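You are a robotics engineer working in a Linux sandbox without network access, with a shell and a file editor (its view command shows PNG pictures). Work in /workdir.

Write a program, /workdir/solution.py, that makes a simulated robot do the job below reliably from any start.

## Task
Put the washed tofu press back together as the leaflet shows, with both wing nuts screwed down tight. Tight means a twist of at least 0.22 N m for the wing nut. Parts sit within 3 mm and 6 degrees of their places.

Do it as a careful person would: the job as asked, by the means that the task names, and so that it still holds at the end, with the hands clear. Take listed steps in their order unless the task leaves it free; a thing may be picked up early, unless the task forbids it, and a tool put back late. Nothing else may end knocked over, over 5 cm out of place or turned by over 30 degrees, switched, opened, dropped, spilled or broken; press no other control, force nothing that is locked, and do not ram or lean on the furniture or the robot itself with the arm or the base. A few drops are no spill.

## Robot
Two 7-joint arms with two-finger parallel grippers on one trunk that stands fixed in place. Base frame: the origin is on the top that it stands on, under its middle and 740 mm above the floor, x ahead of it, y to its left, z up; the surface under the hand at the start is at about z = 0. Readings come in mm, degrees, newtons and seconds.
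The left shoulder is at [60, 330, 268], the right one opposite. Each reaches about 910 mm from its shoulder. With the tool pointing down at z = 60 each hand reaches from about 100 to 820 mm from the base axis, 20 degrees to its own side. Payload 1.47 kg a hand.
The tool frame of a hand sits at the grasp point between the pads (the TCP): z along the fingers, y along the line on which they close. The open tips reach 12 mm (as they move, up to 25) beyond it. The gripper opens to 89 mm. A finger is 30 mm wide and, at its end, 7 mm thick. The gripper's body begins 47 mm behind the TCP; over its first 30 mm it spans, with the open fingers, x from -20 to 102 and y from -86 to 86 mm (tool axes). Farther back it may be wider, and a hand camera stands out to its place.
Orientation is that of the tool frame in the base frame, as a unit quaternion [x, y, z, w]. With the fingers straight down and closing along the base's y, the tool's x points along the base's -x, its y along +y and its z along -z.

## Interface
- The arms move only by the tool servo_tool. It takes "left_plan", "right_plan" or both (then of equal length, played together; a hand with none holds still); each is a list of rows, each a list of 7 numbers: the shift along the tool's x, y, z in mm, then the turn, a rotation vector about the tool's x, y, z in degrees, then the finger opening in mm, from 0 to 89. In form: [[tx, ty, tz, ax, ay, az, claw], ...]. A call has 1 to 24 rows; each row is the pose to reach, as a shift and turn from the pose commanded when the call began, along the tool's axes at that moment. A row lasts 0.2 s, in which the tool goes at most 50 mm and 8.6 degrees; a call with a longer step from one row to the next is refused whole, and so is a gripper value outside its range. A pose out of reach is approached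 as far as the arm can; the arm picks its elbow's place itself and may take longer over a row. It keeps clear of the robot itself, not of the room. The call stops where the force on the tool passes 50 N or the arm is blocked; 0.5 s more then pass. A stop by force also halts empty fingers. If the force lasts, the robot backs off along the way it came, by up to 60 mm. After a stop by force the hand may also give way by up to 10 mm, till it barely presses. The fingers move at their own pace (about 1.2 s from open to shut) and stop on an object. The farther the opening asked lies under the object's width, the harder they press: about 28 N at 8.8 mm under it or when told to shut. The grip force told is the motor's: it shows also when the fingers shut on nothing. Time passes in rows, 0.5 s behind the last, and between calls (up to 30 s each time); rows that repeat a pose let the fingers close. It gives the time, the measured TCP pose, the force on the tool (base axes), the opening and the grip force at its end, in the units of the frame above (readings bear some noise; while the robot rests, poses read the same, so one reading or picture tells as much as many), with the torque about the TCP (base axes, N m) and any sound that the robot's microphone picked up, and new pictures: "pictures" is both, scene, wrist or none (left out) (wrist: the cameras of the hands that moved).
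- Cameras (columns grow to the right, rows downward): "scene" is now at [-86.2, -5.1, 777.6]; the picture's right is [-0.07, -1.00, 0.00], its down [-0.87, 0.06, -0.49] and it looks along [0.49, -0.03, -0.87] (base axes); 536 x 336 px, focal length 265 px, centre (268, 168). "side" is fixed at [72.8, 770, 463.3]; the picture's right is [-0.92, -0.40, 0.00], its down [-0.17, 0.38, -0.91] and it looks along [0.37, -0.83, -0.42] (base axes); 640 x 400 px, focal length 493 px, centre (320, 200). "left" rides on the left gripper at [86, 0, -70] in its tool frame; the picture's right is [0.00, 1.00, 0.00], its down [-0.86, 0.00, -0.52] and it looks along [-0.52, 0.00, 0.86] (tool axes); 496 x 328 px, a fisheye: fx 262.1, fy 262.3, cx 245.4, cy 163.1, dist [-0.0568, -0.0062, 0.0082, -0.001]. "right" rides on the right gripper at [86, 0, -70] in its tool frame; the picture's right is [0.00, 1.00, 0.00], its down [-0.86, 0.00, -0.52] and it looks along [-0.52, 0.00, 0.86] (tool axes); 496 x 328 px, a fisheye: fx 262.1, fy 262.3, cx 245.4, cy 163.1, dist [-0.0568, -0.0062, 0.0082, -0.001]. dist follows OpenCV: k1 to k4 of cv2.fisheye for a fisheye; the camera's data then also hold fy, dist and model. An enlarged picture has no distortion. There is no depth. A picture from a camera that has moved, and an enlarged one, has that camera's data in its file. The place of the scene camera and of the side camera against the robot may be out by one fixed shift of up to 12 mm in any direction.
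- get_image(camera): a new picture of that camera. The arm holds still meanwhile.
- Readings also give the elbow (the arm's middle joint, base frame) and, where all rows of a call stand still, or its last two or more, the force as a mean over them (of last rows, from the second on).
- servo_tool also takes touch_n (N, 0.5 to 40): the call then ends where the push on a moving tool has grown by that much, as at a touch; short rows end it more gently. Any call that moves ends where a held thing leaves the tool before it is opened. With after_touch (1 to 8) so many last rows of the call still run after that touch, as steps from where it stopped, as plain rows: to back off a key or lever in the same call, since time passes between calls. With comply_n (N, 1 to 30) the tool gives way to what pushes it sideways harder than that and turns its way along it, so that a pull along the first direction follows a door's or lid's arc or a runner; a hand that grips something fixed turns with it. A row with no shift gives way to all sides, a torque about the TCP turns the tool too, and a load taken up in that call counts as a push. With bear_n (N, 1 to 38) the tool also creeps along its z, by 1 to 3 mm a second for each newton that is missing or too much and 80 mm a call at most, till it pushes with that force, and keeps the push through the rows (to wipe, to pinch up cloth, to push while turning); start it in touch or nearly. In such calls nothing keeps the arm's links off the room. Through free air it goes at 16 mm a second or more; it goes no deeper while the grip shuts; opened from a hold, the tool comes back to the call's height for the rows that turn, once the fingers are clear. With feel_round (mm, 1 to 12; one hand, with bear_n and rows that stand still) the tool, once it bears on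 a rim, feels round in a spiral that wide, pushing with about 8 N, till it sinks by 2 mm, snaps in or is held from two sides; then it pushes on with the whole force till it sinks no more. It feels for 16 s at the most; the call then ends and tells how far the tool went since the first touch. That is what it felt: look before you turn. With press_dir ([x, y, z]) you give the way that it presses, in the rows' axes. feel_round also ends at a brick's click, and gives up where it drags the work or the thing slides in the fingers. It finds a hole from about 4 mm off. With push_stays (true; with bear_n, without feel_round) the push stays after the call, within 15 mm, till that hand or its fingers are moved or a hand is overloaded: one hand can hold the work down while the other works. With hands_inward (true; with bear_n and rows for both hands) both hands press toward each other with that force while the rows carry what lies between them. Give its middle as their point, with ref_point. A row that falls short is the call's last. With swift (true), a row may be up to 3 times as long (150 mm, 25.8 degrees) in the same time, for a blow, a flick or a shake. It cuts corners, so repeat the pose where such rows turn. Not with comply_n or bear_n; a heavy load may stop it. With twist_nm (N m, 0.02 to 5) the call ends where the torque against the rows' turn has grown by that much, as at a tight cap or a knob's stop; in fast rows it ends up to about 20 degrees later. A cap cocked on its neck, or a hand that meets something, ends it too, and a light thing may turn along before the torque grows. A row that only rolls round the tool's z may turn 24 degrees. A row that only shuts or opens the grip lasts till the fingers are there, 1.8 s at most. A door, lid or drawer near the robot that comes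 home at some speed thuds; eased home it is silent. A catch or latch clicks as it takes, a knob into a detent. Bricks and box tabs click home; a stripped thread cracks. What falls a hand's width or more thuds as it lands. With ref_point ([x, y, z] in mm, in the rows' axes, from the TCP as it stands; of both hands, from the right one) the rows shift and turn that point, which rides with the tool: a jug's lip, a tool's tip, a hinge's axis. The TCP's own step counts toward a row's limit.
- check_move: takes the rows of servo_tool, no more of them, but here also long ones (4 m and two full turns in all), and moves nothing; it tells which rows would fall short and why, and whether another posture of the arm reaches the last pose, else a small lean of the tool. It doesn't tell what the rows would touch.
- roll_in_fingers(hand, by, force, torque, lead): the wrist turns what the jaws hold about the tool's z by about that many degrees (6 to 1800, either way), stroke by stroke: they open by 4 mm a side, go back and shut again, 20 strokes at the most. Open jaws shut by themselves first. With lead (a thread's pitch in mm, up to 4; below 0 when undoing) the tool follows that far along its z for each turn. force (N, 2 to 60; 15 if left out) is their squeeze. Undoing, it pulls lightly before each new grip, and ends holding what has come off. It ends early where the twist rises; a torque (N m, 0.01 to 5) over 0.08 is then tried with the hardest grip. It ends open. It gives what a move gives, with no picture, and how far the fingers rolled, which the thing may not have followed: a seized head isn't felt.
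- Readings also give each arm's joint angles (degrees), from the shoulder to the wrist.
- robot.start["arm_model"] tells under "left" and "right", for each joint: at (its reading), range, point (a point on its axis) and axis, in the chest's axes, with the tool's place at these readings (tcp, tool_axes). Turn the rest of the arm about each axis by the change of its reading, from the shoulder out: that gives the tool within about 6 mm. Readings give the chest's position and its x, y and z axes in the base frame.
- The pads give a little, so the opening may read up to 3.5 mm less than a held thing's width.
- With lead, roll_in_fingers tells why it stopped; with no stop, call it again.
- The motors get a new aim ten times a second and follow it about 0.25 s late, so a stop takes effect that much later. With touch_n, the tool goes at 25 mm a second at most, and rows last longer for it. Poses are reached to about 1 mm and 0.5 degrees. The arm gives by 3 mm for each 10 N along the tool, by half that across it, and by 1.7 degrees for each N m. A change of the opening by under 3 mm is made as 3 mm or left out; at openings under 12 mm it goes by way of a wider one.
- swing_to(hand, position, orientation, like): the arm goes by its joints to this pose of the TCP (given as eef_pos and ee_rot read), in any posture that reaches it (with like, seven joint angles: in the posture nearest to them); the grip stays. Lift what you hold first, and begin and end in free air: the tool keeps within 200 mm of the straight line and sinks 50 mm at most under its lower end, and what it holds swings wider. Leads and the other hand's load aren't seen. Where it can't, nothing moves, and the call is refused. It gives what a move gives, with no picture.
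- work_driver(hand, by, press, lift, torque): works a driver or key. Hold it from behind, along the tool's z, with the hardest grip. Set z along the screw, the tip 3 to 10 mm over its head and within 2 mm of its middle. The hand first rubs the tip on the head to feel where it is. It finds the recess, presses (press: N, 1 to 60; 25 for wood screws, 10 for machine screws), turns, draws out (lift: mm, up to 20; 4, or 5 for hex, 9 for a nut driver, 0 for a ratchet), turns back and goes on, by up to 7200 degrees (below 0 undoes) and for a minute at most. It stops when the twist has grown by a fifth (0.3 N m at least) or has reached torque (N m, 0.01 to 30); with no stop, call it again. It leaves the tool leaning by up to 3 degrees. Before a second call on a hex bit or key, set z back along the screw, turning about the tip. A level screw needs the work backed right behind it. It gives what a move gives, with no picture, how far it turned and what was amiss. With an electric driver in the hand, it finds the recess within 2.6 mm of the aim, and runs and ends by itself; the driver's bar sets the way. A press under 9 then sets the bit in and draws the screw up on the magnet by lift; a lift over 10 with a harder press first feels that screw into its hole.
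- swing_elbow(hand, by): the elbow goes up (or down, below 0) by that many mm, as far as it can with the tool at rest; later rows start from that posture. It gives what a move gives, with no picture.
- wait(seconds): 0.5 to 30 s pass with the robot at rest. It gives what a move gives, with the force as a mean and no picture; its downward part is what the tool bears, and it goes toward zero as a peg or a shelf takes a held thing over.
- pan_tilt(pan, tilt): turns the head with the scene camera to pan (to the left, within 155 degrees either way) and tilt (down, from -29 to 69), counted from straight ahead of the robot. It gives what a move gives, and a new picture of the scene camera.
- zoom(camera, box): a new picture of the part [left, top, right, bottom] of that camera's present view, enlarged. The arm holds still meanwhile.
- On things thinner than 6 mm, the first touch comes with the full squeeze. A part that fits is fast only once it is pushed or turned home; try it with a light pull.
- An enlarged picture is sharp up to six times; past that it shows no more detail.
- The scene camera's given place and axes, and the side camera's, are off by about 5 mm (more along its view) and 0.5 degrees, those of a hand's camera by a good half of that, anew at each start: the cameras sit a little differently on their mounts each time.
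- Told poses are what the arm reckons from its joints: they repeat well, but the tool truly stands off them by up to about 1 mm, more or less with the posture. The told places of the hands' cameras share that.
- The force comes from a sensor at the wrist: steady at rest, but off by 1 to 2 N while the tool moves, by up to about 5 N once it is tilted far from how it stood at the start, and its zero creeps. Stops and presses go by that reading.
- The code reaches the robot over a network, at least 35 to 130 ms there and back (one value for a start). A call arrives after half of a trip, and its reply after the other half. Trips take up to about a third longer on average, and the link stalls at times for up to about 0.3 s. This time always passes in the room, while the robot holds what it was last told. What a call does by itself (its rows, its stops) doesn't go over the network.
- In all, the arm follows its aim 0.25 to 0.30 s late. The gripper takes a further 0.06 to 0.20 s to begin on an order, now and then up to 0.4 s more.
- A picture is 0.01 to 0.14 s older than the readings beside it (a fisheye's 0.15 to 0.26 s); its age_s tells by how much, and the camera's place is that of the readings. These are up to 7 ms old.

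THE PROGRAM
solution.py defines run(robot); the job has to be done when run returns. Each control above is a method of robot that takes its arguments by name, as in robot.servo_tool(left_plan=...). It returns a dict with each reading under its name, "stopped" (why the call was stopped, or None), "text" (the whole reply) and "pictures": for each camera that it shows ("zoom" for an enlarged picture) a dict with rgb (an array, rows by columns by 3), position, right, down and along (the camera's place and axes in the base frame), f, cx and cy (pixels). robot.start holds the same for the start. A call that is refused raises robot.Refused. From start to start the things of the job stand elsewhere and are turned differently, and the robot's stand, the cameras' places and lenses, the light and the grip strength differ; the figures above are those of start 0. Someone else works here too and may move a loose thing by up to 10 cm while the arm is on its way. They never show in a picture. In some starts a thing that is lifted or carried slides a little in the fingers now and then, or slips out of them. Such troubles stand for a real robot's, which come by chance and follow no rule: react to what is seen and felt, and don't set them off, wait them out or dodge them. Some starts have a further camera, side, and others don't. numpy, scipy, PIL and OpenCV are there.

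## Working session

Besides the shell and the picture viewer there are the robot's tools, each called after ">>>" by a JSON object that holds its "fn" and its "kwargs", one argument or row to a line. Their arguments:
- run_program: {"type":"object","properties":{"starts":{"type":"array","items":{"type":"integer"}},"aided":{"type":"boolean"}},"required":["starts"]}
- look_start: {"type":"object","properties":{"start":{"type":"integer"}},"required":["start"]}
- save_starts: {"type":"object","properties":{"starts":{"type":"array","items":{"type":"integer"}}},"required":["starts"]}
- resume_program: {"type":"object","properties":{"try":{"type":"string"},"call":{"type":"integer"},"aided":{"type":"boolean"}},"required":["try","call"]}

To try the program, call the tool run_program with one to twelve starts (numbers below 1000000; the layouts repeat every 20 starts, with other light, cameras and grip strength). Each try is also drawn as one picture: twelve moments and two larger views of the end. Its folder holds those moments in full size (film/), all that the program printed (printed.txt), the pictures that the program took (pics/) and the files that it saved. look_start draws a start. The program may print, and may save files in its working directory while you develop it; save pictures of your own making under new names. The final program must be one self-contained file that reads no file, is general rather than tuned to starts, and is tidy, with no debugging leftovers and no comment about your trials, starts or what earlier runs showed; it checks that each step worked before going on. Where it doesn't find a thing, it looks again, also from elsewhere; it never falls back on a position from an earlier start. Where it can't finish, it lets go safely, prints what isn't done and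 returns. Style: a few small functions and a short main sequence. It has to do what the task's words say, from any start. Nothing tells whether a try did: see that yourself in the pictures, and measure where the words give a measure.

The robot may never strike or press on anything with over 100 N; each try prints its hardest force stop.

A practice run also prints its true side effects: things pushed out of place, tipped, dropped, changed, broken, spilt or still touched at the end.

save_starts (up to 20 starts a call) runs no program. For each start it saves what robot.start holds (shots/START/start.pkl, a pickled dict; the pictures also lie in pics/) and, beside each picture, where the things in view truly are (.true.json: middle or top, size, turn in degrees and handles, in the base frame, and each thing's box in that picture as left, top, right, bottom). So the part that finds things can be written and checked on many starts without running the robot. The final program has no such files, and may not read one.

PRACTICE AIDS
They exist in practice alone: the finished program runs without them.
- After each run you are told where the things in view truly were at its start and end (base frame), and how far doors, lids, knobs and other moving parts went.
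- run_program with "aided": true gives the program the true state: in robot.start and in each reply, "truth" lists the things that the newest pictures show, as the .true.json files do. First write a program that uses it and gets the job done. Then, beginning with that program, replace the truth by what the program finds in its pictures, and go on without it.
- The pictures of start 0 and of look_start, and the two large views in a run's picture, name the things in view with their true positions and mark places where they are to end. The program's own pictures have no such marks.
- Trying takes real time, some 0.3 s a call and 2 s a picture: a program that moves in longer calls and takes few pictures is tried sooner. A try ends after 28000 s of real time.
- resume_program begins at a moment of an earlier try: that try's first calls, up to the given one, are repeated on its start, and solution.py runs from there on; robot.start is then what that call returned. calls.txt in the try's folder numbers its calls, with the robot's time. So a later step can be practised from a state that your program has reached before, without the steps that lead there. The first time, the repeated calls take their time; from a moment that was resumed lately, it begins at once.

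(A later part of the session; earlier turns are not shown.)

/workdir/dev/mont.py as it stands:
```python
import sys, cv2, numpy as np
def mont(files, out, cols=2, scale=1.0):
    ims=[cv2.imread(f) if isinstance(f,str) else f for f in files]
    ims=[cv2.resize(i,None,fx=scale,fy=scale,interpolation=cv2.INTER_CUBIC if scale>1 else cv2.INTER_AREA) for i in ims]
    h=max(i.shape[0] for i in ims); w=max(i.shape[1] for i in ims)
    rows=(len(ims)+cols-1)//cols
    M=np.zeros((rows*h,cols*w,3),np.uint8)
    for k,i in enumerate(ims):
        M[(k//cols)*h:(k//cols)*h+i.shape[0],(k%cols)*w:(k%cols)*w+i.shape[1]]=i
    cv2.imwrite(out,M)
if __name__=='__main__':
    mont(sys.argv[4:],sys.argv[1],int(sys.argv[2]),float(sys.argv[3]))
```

```bash
cd /workdir; sed -n '/SAVED state7/,$p' runs/018_start0/log.txt | cut -c1-170 | grep -v '^#.* hold\|^#.* base' | awk '/^turn/ && /None/ {t++; if (t%6) {skip=1; next}} /^#.* nut /{if(skip){skip=0; next}} {print}'
```

```text
SAVED state7 cross bar t 589.50
plan wing nut right 5.78 [-0.00 16.17 22 69 -69 69] [76 20 0.07 128 -0.05 31 -5.35]
#108 refind wing nut 0.94 [-0.72 -1.35 -1.74 -0.17 0.23 -1.06]
plan wing nut right 5.38 [0.00 16.11 22 70 -70 69] [76 20 0.07 129 -0.05 31 -5.68]
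down None [0.70 -0.25 -0.56]
grip 42.80 [-0.20 0.00 0.90]
plan wing nut left 3.62 [0.00 0.00 27 0.00 -180 0.00] [11.32 -4.45 -0.02 161 -0.00 24 -18.67]
#109 refind wing nut 0.80 [2.28 3.42 0.44 -0.99 -1.39 -3.21]
plan wing nut left 3.27 [0.00 0.00 27 0.00 -180 0.00] [11.79 -5.00 -0.03 161 -0.00 24 -21]
down None [-0.38 0.27 -1.69]
grip 18.00 [0.10 -0.20 0.50]
error [0.86 1.49 32 -0.85 -0.46 0.47]
error [0.40 0.37 17.32 1.49 -0.01 0.14]
error [-0.61 -0.32 17.44 -0.26 -0.19 0.90]
error [-0.37 0.24 17.79 -0.35 0.36 0.95]
lowered -3 stopped in row 9 ( [0.34 -0.48 -0.21 -0.15 0.00 -0.39]
turn 208.63 0.10 None 148.80 -112.30 [-1.20 0.90 -0.30] [0.06 0.02 0.05] 20.50
#123 nut 0.85 121.53 [-0.20 -0.08 -0.53 0.00 0.11 1.19]
turn 80.86 0.10 None 145.40 14.40 [0.10 0.70 0.20] [ 0.06 -0.03  0.03] 20.50
#129 nut 0.94 118.37 [0.68 0.09 -0.01 0.05 -1.09 -3.11]
plan wing nut right 12.32 [0.00 17.92 19.50 63 -63 73] [2.97 -32 -52 176 -48 34 -95]
#131 refind wing nut 0.88 [-0.35 -2.69 1.77 -8.63 -2.90 17.84]
plan wing nut right 12.65 [0.00 16.46 16.99 69 -69 69] [2.99 -31 -52 176 -47 34 -92]
down None [-0.10 0.29 -0.98]
grip 42.10 [0.00 -0.50 0.30]
swing refused [10.80 -63 -47 168 -43 72 -87] [66 37 -1.63 122 5.68 -43 -1.14]
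swing refused [38 -12.80 -23 145 -17.30 14.10 -45] [66 37 -1.63 122 5.68 -43 -1.14]
plan wing nut left 3.58 [0.00 0.00 27 0.00 -180 0.00] [11.46 -4.29 -0.02 161 -0.00 24 -18.15]
#132 refind wing nut 0.78 [0.89 2.25 1.26 0.31 -0.31 20]
plan wing nut left 3.29 [0.00 0.00 27 0.00 -180 0.00] [11.79 -4.55 0.00 161 0.00 24 2.22]
down None [0.17 -0.45 -2.04]
grip 18.00 [-0.10 -0.30 0.30]
error [0.71 -0.57 34 0.29 -0.60 -5.13]
error [0.10 -0.26 17.16 0.13 -0.18 -0.32]
lowered -3 stopped in row 9 ( [0.34 -0.11 -0.34 0.20 -0.09 -0.32]
turn 207.52 0.10 None 150.20 -110.80 [-1.90 -0.20 0.70] [0.09 0.04 0.05] 20.50
#141 nut 0.84 121.72 [0.41 -0.18 -0.60 -0.18 -0.52 2.20]
turn 209.46 0.10 None 146.30 -110.50 [-1.60 0.50 -0.10] [ 0.08 -0.04  0.04] 20.90
#147 nut 0.87 118.47 [-0.05 -0.17 -0.57 -0.03 -0.35 2.04]
turn 208.79 0.10 stopped in row 21 (left hand): the torque grew by the amount 145.90 -105.80 [-0.60 -0.20 0.30] [ 0.07 -0.09  0.02] 20.90
#148 nut 0.88 117.82 [-0.24 -0.10 -0.65 -0.03 0.23 2.28]
#149 nut 0.90 117.94 [-0.42 0.80 -0.16 -0.25 0.35 -0.55]
turn 92.35 0.20 stopped in row 10 (left hand): the torque grew by the amount 146.70 -100.80 [-0.10 -0.30 0.60] [ 0.04 -0.03  0.03] 18.00
#150 nut 0.80 117.78 [0.40 -0.20 -0.15 0.03 0.36 -2.78]
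#151 nut 0.92 118.31 [-0.48 -0.21 0.49 -0.11 -0.81 -2.07]
turn 201.67 0.20 stopped in row 5 (left hand): the torque grew by the amount  147.60 65.60 [-0.30 -1.10 0.30] [ 0.01 -0.03  0.2 ] 18.70
#152 nut 0.95 117.99 [-0.04 -0.04 -0.32 0.02 -0.62 -0.23]
#153 nut 0.89 118.20 [-0.58 -0.31 0.42 -0.22 -0.23 -0.46]
turn 206.99 0.33 stopped in row 6 (left hand): the torque grew by the amount  147.10 66.40 [-2.10 -1.00 0.40] [ 0.04 -0.06  0.22] 18.40
#154 nut 0.85 118.39 [-0.89 0.58 0.19 -0.05 1.06 -1.33]
#155 nut 0.91 118.19 [0.23 -0.23 0.20 -0.33 -0.67 -1.63]
turn 195.47 0.33 stopped in row 6 (left hand): the torque grew by the amount  146.10 57.30 [0.50 -0.40 0.20] [ 0.06 -0.04  0.31] 19.40
#156 nut 0.90 118.20 [-0.32 0.29 0.01 -0.34 -0.10 1.01]
#157 nut 0.77 118.52 [0.69 -0.50 0.13 -0.81 0.21 -0.48]
turn 196.14 0.33 stopped in row 5 (left hand): the torque grew by the amount  147.70 60.00 [-0.30 -0.50 0.00] [ 0.08 -0.06  0.27] 18.70
#158 nut 0.86 118.52 [-0.34 0.54 -0.00 -0.11 1.16 -0.77]
#159 nut 0.88 118.23 [0.16 -0.11 0.04 0.34 -0.52 -1.01]
turn 188.73 0.33 stopped in row 5 (left hand): the torque grew by the amount  146.80 52.10 [-0.50 -1.10 0.20] [ 0.02 -0.02  0.21] 19.40
#160 nut 0.83 117.71 [-0.08 0.09 -0.52 -0.33 -0.62 0.67]
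```

```bash
cd /workdir/runs/018_start0; python3 ../../dev/mont.py /workdir/tmp/m.png 4 0.9 d039.png d052.png d086.png d160.png
```

```text
(no output)
```

View /workdir/tmp/m.png

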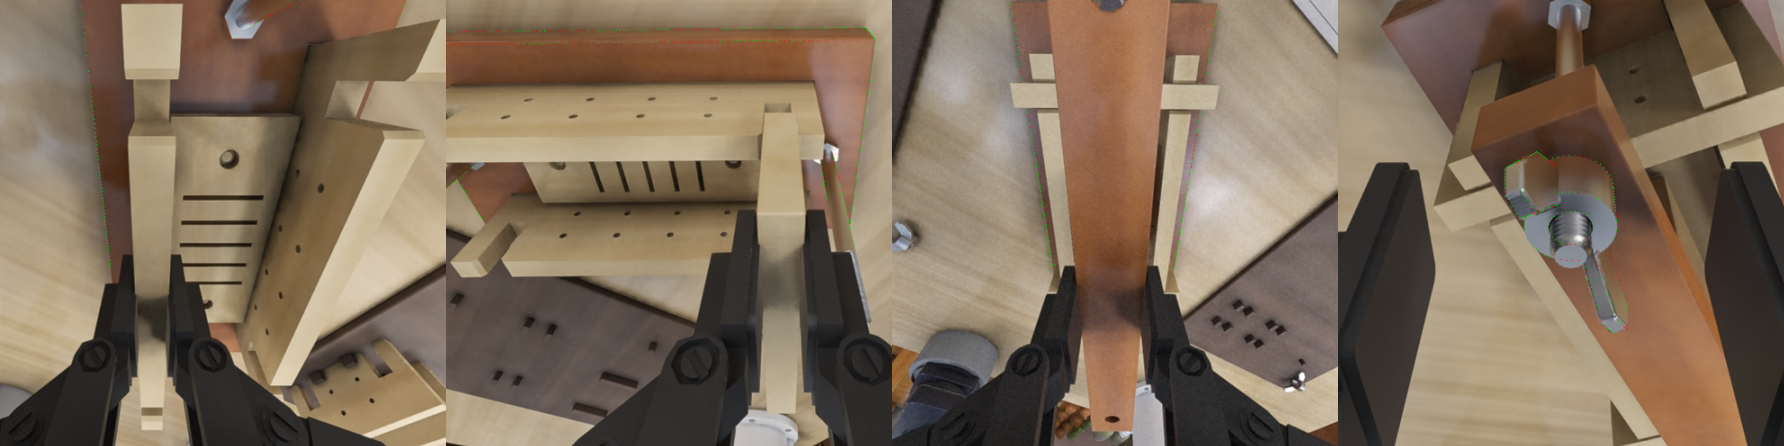

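```bash
cd /workdir; ls dev; wc -l dev/p*.py; nproc; ls runs | tail -5
```

```text
build.py
dbg.py
debug.py
meas.py
mont.py
old_task.py
p1_geom.py
p2_shapes.py
p3_fit.py
p4_detect.py
p5_arm.py
p6_cell.py
p7_look.py
p8_parts.py
p9_nuts.py
parm.py
pk.py
res.py
t1.py
t10.py
t11.py
t12.py
t13.py
t14.py
t2.py
t3.py
t4.py
t5.py
t6.py
t7.py
t8.py
t9.py
tr.py
x0.py
x1.py
x2.py
x3.py
x4.py
  175 dev/p1_geom.py
  167 dev/p2_shapes.py
  141 dev/p3_fit.py
  162 dev/p4_detect.py
  238 dev/p5_arm.py
  271 dev/p6_cell.py
  192 dev/p7_look.py
  285 dev/p8_parts.py
  256 dev/p9_nuts.py
   52 dev/parm.py
    8 dev/pk.py
 1947 total
2
014_start0
015_start0
016_start0
017_start0
018_start0
```

```bash
cd /workdir/dev; cat p0*.py 2>/dev/null; cat p1_geom.py p2_shapes.py p3_fit.py
```

```text
import collections
import functools
import itertools

import cv2
import numpy as np
from scipy.optimize import least_squares
from scipy.spatial import ConvexHull
from scipy.spatial.transform import Rotation

# ---------------------------------------------------------------- poses (4 x 4 matrices, mm and degrees)

inv = np.linalg.inv
norm = np.linalg.norm


def shift(x=0.0, y=0.0, z=0.0):
    pose = np.eye(4)
    pose[:3, 3] = x, y, z
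    return pose


def twist(six):
    """The pose for a shift and a rotation vector."""
    pose = shift(*six[:3])
    pose[:3, :3] = cv2.Rodrigues(np.radians(np.array(six[3:], float)))[0]
    return pose


def untwist(pose):
    return np.r_[pose[:3, 3], Rotation.from_matrix(pose[:3, :3]).as_rotvec(degrees=True)]


def turn(axis, degrees):
    return twist([0, 0, 0] + [degrees * (axis == name) for name in "xyz"])


def upright(x, y, z, yaw):
    return shift(x, y, z) @ turn("z", yaw)


def raised(pose, height):
    return shift(z=height) @ pose


def apply(pose, points):
    return np.asarray(points, float) @ pose[:3, :3].T + pose[:3, 3]


def yaw_of(pose):
    return np.degrees(np.arctan2(pose[1, 0], pose[0, 0]))


def tilt_of(pose):
    return np.degrees(np.arccos(np.clip(pose[2, 2], -1, 1)))


def gap_between(a, b):
    """Distance and angle between two poses."""
    six = untwist(inv(a) @ b)
    return norm(six[:3]), norm(six[3:])


def unit(vectors):
    return vectors / np.maximum(norm(vectors, axis=-1, keepdims=True), 1e-9)


# ---------------------------------------------------------------- shapes

def circle(centre, radius, count=24, plane=(0, 1)):
    angles = np.arange(count) * 2 * np.pi / count
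    points = np.tile(np.array(centre, float), (count, 1))
    points[:, plane[0]] += radius * np.cos(angles)
    points[:, plane[1]] += radius * np.sin(angles)
    return points


def rectangle(x, y, z, half_x, half_y):
    return [(x + a * half_x, y + b * half_y, z) for a, b in ((-1, -1), (1, -1), (1, 1), (-1, 1))]


def box_corners(xs, ys, zs):
    return np.array(list(itertools.product(xs, ys, zs)), float)


class Shape:
    """A thing's visible edges, sampled as points with directions, and its convex solids."""

    def __init__(self, spacing=2.0):
        self.spacing = spacing
        self.points, self.ways, self.rods, self.solids = np.zeros((0, 3)), np.zeros((0, 3)), [], []
        self.hulls = []

    def edge(self, a, b):
        a, b = np.array(a, float), np.array(b, float)
        count = max(1, int(round(norm(b - a) / self.spacing)))
        steps = (np.arange(count)[:, None] + 0.5) / count
        self.points = np.vstack([self.points, a + steps * (b - a)])
        self.ways = np.vstack([self.ways, np.tile(unit(b - a), (count, 1))])

    def loop(self, corners):
        for a, b in zip(corners, np.roll(corners, -1, 0)):
            self.edge(a, b)

    def solid(self, corners):
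        self.hulls.append(ConvexHull(np.array(corners, float)))
        self.solids.append(np.unique(self.hulls[-1].equations.round(5), axis=0))

    def corners(self):
        return np.vstack([hull.points for hull in self.hulls])

    def middle(self):
        return (self.corners.min(0) + self.corners.max(0)) / 2

    def extent(self):
        return np.ptp(self.corners, axis=0) / 2

    def skin(self):
        """Points all over the surface, the closer together the nearer they are to the origin."""
        points = []
        for hull in self.hulls:
            for triangle in hull.points[hull.simplices]:
                count = int(norm(triangle - np.roll(triangle, 1, 0), axis=1).max() / 4) + 1
                a, b = np.nonzero(np.add.outer(np.arange(count + 1), np.arange(count + 1)) <= count)
                points.append(np.stack([a, b, count - a - b], 1) / count @ triangle)
        points = np.vstack(points)
        cell = 4.0 * 2 ** np.digitize(norm(points, axis=1), (60, 130))[:, None]
        kept = np.unique(np.c_[points // cell, cell], axis=0, return_index=True)[1]
        return np.vstack([self.corners, points[kept]])

    def block(self, half_x, half_y, low, high):
        foot, top = rectangle(0, 0, low, half_x, half_y), rectangle(0, 0, high, half_x, half_y)
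        self.loop(foot)
        self.loop(top)
        for a, b in zip(foot, top):
            self.edge(a, b)
        self.solid(foot + top)

    def rod(self, x, radius, low, high):
        """An upright cylinder, whose outline depends on the view."""
        self.rods.append((x, radius, low, high))
        self.solid(np.vstack([circle((x, 0, z), radius, 12) for z in (low, high)]))

    def edges_from(self, eye):
        points, ways = [self.points], [self.ways]
        for x, radius, low, high in self.rods:
            to_eye = eye[:2] - (x, 0)
            spread = np.arccos(min(1.0, radius / max(norm(to_eye), 1e-6)))
            heights = np.arange(low + self.spacing / 2, high, self.spacing)
            for angle in np.arctan2(to_eye[1], to_eye[0]) + np.array([-spread, spread]):
                line = np.tile([x + radius * np.cos(angle), radius * np.sin(angle), 0], (len(heights), 1))
                line[:, 2] = heights
                points.append(line)
                ways.append(np.tile([0, 0, 1.0], (len(heights), 1)))
        return np.vstack(points), np.vstack(ways)

    def hides(self, eye, points, margin):
        """Which points lie behind a solid, grown by the margin, as seen from the eye."""
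        hidden = np.zeros(len(points), bool)
        for planes in self.solids:
            start = planes[:, :3] @ eye + planes[:, 3] - margin
            rate = (points - eye) @ planes[:, :3].T
            cross = -start / np.where(np.abs(rate) < 1e-9, 1e-9, rate)
            enter = np.where(rate <= -1e-9, cross, 0).max(1)
            leave = np.where(rate > -1e-9, cross, 1).min(1)
            hidden |= np.maximum(enter, 0) < np.minimum(leave, 1)
        return hidden

    def distance(self, points):
        """A lower bound of each point's distance from the shape; below zero inside it."""
        return np.min([(planes[:, :3] @ points.T + planes[:, 3:]).max(0) for planes in self.solids], axis=0)
from p1_geom import *
# ---------------------------------------------------------------- the press, its surroundings and the hand
# Each part has its origin in the middle of its underside and its length along x.

PLATE_TOP, STUD_X, STUD_TOP, BAR_TOP = 23.7, 104.0, 136.0, 118.0
HUB_RADIUS, HUB_HEIGHT = 9.0, 11.3
WING = [(9, 3.2), (15.9, 6.2), (21.3, 15.4), (20.4, 21.0), (15.3, 22.1), (7.65, 12.8)]
SIDES = (-1, 1)


class Kind(Shape):
    """A shape with a name, the poses in which it looks the same, the ways it can lie, and faces to take it by."""

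    def __init__(self, name, spacing=2.0):
        super().__init__(spacing)
        self.name, self.twins, self.pinches = name, [np.eye(4), turn("z", 180)], []
        self.rests = [np.eye(4)]

    def allow_rest(self, attitude):
        x, y, _ = apply(attitude, self.middle)
        self.rests.append(shift(-x, -y, -apply(attitude, self.corners)[:, 2].min()) @ attitude)

    def allow_flip(self, height):
        self.twins += [twin @ shift(z=height) @ turn("x", 180) for twin in self.twins]

    def pinch(self, frame, width, half_x, half_z):
        """Two faces that lie the width apart along the frame's y."""
        self.pinches.append((frame, width, half_x, half_z))


def make_base():
    base = Kind("base")
    base.block(124.7, 64.8, 0, PLATE_TOP)
    for side in SIDES:
        base.loop(rectangle(0, side * 37, PLATE_TOP, 95.7, 6.65))
        base.rod(side * STUD_X, 4, PLATE_TOP + 8, STUD_TOP - 1)
        base.loop(circle((side * STUD_X, 0, STUD_TOP), 3.2, 12))
        base.solid(np.vstack([circle((side * STUD_X, 0, z), 8, 6) for z in (PLATE_TOP, PLATE_TOP + 6)]))
        base.rod(side * 50, 4.1, PLATE_TOP + 1, PLATE_TOP + 8)
        base.loop(circle((side * 50, 0, PLATE_TOP + 7.7), 4.1, 12))
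    return base


def make_floor():
    floor = Kind("slotted floor")
    floor.block(69, 29, 0, 12)
    for z in (0, 12):
        for side in SIDES:
            floor.loop(circle((side * 50, 0, z), 4.6, 16))
        for x in range(-30, 31, 15):
            floor.loop(rectangle(x, 0, z, 1.4, 20.8))
    floor.allow_flip(12)
    floor.pinch(shift(z=6), 58, 69, 6)
    return floor


def make_wall(name, half, height, notch, holes, notches_up):
    """notch is its inner side, its outer side and its depth; the mouth is bevelled."""
    wall = Kind(name)
    inner, outer, depth = notch
    mouth, root, back, bevel = (height, height - depth, 0, height - 2) if notches_up else (0, depth, height, 2)
    outline = [(inner - 2, mouth), (inner, bevel), (inner, root), (outer, root), (outer, bevel), (outer + 2, mouth),
               (half, mouth), (half, back)]
    outline += [(-x, z) for x, z in outline[::-1]]
    for y in (-6, 6):
        wall.loop([(x, y, z) for x, z in outline])
        for (x, z), side in itertools.product(holes, SIDES):
            wall.loop(circle((side * x, y, z), 1.95, 8, (0, 2)))
    for x, z in outline:
        wall.edge((x, -6, z), (x, 6, z))
    ear = [(outer, back)] + outline[4:8]
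    for piece in ([(x, z) for x in (-half, half) for z in (back, root)], ear, [(-x, z) for x, z in ear],
                  [(side * x, z) for side in SIDES for x, z in [(inner, back)] + outline[:2]]):
        wall.solid([(x, y, z) for x, z in piece for y in (-6, 6)])
    wall.allow_rest(turn("x", 90))
    wall.pinch(shift(z=height / 2), 12, inner - 2 if notches_up else half, height / 2)
    wall.pinch(shift(z=height / 2) @ turn("x", 90), height, inner - 2 if notches_up else half, 6)
    return wall


def make_lid():
    lid = Kind("lid")
    lid.block(69, 30, 0, 12)
    lid.block(39.5, 9.8, 12, 66)
    lid.allow_rest(turn("x", 110.5))
    lid.pinch(shift(z=39), 20, 38, 27)
    return lid


def make_bar():
    bar = Kind("cross bar")
    bar.block(122, 14, 0, 16)
    for side, z in itertools.product(SIDES, (0, 16)):
        bar.loop(circle((side * STUD_X, 0, z), 5, 16))
    bar.allow_flip(16)
    bar.allow_rest(turn("x", 90))
    bar.pinch(shift(z=8), 28, 122, 8)
    return bar


def make_nut():
    nut = Kind("wing nut", 0.8)
    nut.rod(0, HUB_RADIUS, 0, HUB_HEIGHT)
    for z in (0, HUB_HEIGHT):
        nut.loop(circle((0, 0, z), HUB_RADIUS, 48))
        nut.loop(circle((0, 0, z), 4.4, 32))
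    for side in SIDES:
        faces = [[(side * x, y, z) for x, z in WING] for y in (-1.4, 1.4)]
        for face in faces:
            for a, b in zip(face, face[1:]):
                nut.edge(a, b)
        nut.solid(faces[0] + faces[1])
    for tilt, roll in ((90, -18), (90, 18), (126, 0)):
        nut.allow_rest(turn("x", tilt) @ turn("z", roll))
    return nut


def make_board(name, studs):
    """A drying board with its cleats, rails and pins, each given as x, y, half length and half width."""
    board = Kind(name, 4.0)
    board.block(135, 142.5, 0, 8)
    for x, y, half_x, half_y in studs:
        board.loop(rectangle(x, y, 17, half_x, half_y))
        board.solid(box_corners((x - half_x, x + half_x), (y - half_y, y + half_y), (8, 18)))
    board.twins = [np.eye(4)]
    return board


def make_leaflet():
    """The leaflet leans back from its lower edge, which runs along y."""
    leaflet = Kind("leaflet", 6.0)
    face = [(0, -210, 2), (0, 210, 2), (153, 210, 267), (153, -210, 267)]
    leaflet.loop(face)
    leaflet.solid(face + rectangle(96, 0, 0, 97, 210))
    leaflet.twins = [np.eye(4)]
    return leaflet


BASE, FLOOR, LID, BAR, NUT, LEAFLET = make_base(), make_floor(), make_lid(), make_bar(), make_nut(), make_leaflet()
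LONG_WALL = make_wall("long wall", 95, 60, (69.7, 82.3, 30), [(x, z) for x in (15, 45) for z in (24, 42)], True)
SHORT_WALL = make_wall("short wall", 56, 55, (30.65, 43.4, 25.9), [(14, 19.3), (14, 37.4)], False)
FIRST_BOARD = make_board("first board", [(x, y + d, 6, 3) for x in (-60, 60) for y in (15, 95) for d in (-9.5, 9.5)]
                         + [(-85, -85, 4, 20), (5, -85, 4, 20), (90, -85, 3, 3)])
SECOND_BOARD = make_board("second board", [(x + d, y, 3, 6) for x in (-95, -30) for y in (-83, -47) for d in (-9.5, 9.5)]
                          + [(-70, 112, 4, 14), (70, 112, 4, 14), (70, -70, 3, 3)])
BOARDS, PARTS = (FIRST_BOARD, SECOND_BOARD), (FLOOR, LONG_WALL, SHORT_WALL, LID, BAR, NUT)


def finger_reach(opening):
    """How far the finger tips stand beyond the TCP."""
    return np.sqrt(55 ** 2 - (opening / 2 - 9.035) ** 2) - 30.04


@functools.lru_cache(None)
def hand_shape(opening, whole=True):
    """The gripper in its tool frame; without the whole, only what its own camera can see."""
    hand, half, tip = Shape(), opening / 2, finger_reach(opening)
    for side in SIDES:
        for levels in (((0, 7), (12, 7)), ((12, 9), (22, 13), (38, 13)), ((38, 20), (70, 42), (95, 44))):
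            hand.solid(np.vstack([box_corners((-15, 15), (side * half, side * (half + thick)), [tip - back])
                                  for back, thick in levels]))
    hand.solid(rectangle(0, 0, -47, 24, 50) + rectangle(0, 0, -85, 36, 55) + rectangle(0, 0, -150, 41, 51))
    if whole:
        hand.solid(box_corners((-61, -30), (-20, 20), (-128, -77)))
        hand.solid(np.vstack([box_corners((70, 113), (-17, 17), (-105, -62)), box_corners([35], (-17, 17), (-150, -115))]))
        hand.solid(np.vstack([circle((0, 0, z), radius, 12) for z, radius in ((-150, 45), (-170, 60), (-260, 50))]))
    return hand
from p1_geom import *
# ---------------------------------------------------------------- pictures and edge fitting

class View:
    """A picture without distortion, with the pose of its camera."""

    def __init__(self, picture, correction=np.eye(4), blockers=()):
        told = shift(*picture["position"])
        axes = np.array([picture["right"], picture["down"], picture["along"]]).T
        told[:3, :3] = Rotation.from_matrix(axes).as_matrix()
        self.told, self.pose = told, told @ correction
        self.f, self.centre = picture["f"], np.array([picture["cx"], picture["cy"]]) - 0.5
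        self.rgb = picture["rgb"].astype(np.float32)
        self.smooth = cv2.GaussianBlur(self.rgb, (0, 0), 0.7)
        self.blockers = list(blockers)
        self.shown = np.ones(self.rgb.shape[:2], bool)

    def project(self, points):
        local = apply(inv(self.pose), points)
        return local[..., :2] / np.maximum(local[..., 2:], 1.0) * self.f + self.centre

    def contains(self, pixels, border=3):
        inner = np.clip(pixels, border, np.array(self.shown.shape[::-1]) - 1 - border)
        return (inner == pixels).all(-1) & self.shown[inner[..., 1].astype(int), inner[..., 0].astype(int)]

    def sample(self, pixels):
        pixels = pixels.astype(np.float32)
        return cv2.remap(self.smooth, pixels[..., 0], pixels[..., 1], cv2.INTER_CUBIC,
                         borderMode=cv2.BORDER_REPLICATE)

    def blocked(self, points, others=()):
        """Which points are hidden by the hand or by the other things."""
        hidden = np.zeros(len(points), bool)
        for shape, pose in self.blockers + list(others):
            back = inv(pose)
            hidden |= shape.hides(apply(back, self.pose[:3, 3]), apply(back, points), 1.0)
        return hidden

    def visible_edges(self, shape, pose, others=()):
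        eye = apply(inv(pose), self.pose[:3, 3])
        points, ways = shape.edges_from(eye)
        keep = self.contains(self.project(apply(pose, points)))
        keep &= np.abs((unit(points - eye) * ways).sum(1)) < 0.96
        points, ways = points[keep], ways[keep]
        keep = ~shape.hides(eye, points, -0.08) & ~self.blocked(apply(pose, points), others)
        return points[keep], ways[keep]

    def slopes(self, points, ways, reach):
        """How sharply the colour changes across each edge point, in steps of half a pixel to either side."""
        pixels = self.project(points)
        along = unit(self.project(points + 0.1 * ways) - pixels)
        normals = along[:, ::-1] * (1, -1)
        steps = np.arange(-np.ceil(reach) - 1.5, np.ceil(reach) + 1.6, 0.5)
        line = pixels[:, None] + steps[:, None] * normals[:, None]
        profile = sum(self.sample(line + side * along[:, None]) for side in (-1.5, 0, 1.5)) / 3
        slope = norm(profile[:, 2:] - profile[:, :-2], axis=2) / (profile[:, 1:-1].mean(2) + 100) * 100
        return pixels, normals, steps[1:-1], slope

    def match_edges(self, points, ways, reach):
        """For each edge point: its pixel, its normal, and the offset and strength of the edge found along that."""
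        pixels, normals, steps, slope = self.slopes(points, ways, reach)
        before, here, after = slope[:, :-2], slope[:, 1:-1], slope[:, 2:]
        places = steps[1:-1] + 0.25 * np.clip((after - before) / np.maximum(2 * here - before - after, 1e-6), -1, 1)
        merit = ((here >= before) & (here > after)) * np.minimum(here, 30) * np.exp(-2 * (places / reach) ** 2)
        best = np.arange(len(points)), merit.argmax(1)
        return pixels, normals, places[best], here[best] * (merit[best] > 0)

    def sensitivity(self, pose, points, pixels, normals):
        """Pixels that each edge point moves along its normal for each mm and degree of the pose."""
        moved = [self.project(apply(pose @ twist(0.05 * step), points)) for step in np.eye(6)]
        return np.stack([((m - pixels) * normals).sum(1) / 0.05 for m in moved], 1)

    def scale_at(self, points):
        return self.f / np.median(apply(inv(self.pose), points)[:, 2])


def search(shape, guess, view, spread, others=()):
    """The pose within about twice the spread of the guess whose edges meet the most contrast."""
    points, ways = view.visible_edges(shape, guess, others)
    if len(points) < 12:
        return guess
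    random = np.random.default_rng(0)
    chosen = random.permutation(len(points))[:250]
    points, ways = points[chosen], ways[chosen]
    world, turned = apply(guess, points), ways @ guess[:3, :3].T
    rows = view.sensitivity(guess, points, *view.slopes(world, turned, 1)[:2]) * spread
    reach = float(np.clip(2.5 * np.percentile(norm(rows, axis=1), 90), 3, 80))
    _, _, steps, slope = view.slopes(world, turned, reach)
    contrast = np.clip((slope - 1.5) / 9, 0, 1).astype(np.float32) ** 0.7
    tries, width = random.normal(size=(3000, 6)), reach / 6
    for _ in range(6):
        size = 2 * int(width) + 1
        soft = cv2.blur(cv2.dilate(contrast, np.ones((1, size))), (size, 1))
        soft -= soft.mean(1, keepdims=True)
        columns = np.clip(np.round((tries @ rows.T - steps[0]) * 2), 0, len(steps) - 1).astype(int)
        score = soft[np.arange(len(points)), columns].mean(1) - 0.004 * (tries ** 2).sum(1)
        best = tries[np.argsort(-score)[:25]]
        width *= 0.6
        wander = np.linalg.cholesky(inv(rows.T @ rows / len(rows) / max(width, 0.5) ** 2 + 4 * np.eye(6)))
        tries = np.vstack([best, np.repeat(best, 40, 0) + 0.6 * random.normal(size=(1000, 6)) @ wander.T])
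    return guess @ twist(best[0] * spread)


def fit(shape, guess, views, spread, others=()):
    """Finds a pose near the guess from the edges in the views, of which the first should be the widest.

    spread tells how far the guess may be out along and about the shape's axes.
    Gives the pose, the share of its edges that were found (the direction with the fewest counts for half), and the
    information that the edges held.
    """
    spread = np.array(spread, float)
    prior = np.diag(1.0 / spread ** 2)
    pose, information = search(shape, guess, views[0], spread, others), np.zeros((6, 6))
    for stage in range(6):
        if stage % 3 == 0:
            edges = [view.visible_edges(shape, pose, others) for view in views]
        rows, offsets, weights, limits, hits, facings = [], [], [], [], [], []
        for view, (points, ways) in zip(views, edges):
            if len(points) == 0:
                continue
            scale = view.scale_at(apply(pose, points))
            width = max(2.0, 0.45 * scale) * (1 + 2 * 0.5 ** stage)
            pixels, normals, offset, strength = view.match_edges(apply(pose, points), ways @ pose[:3, :3].T, width)
            rows.append(view.sensitivity(pose, points, pixels, normals))
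            offsets.append(offset)
            weights.append(np.clip((strength - 1.5) / 6, 0, 1))
            limits.append(np.full(len(offset), width / 4))
            hits.append((strength > 3) & (np.abs(offset) < max(1.0, 0.3 * scale)))
            facings.append(normals)
        if sum(map(len, rows)) < 12:
            return guess, 0.0, information
        rows, offsets, weights, limits, hits, facings = map(np.concatenate, (rows, offsets, weights, limits, hits, facings))
        step = np.zeros(6)
        for loose in (3, 1.5, 1, 1):
            weight = weights / (1 + ((offsets - rows @ step) / (loose * limits)) ** 2) / (2 * limits) ** 2
            information = (rows.T * weight) @ rows
            step = np.linalg.solve(information + prior,
                                   rows.T @ (weight * offsets) - prior @ untwist(inv(guess) @ pose))
        pose = pose @ twist(step)
    facing = (facings @ circle((0, 0), 1, 16).T) ** 4
    return pose, (hits.mean() + (hits @ facing / (facing.sum(0) + 0.5)).min()) / 2, information
```

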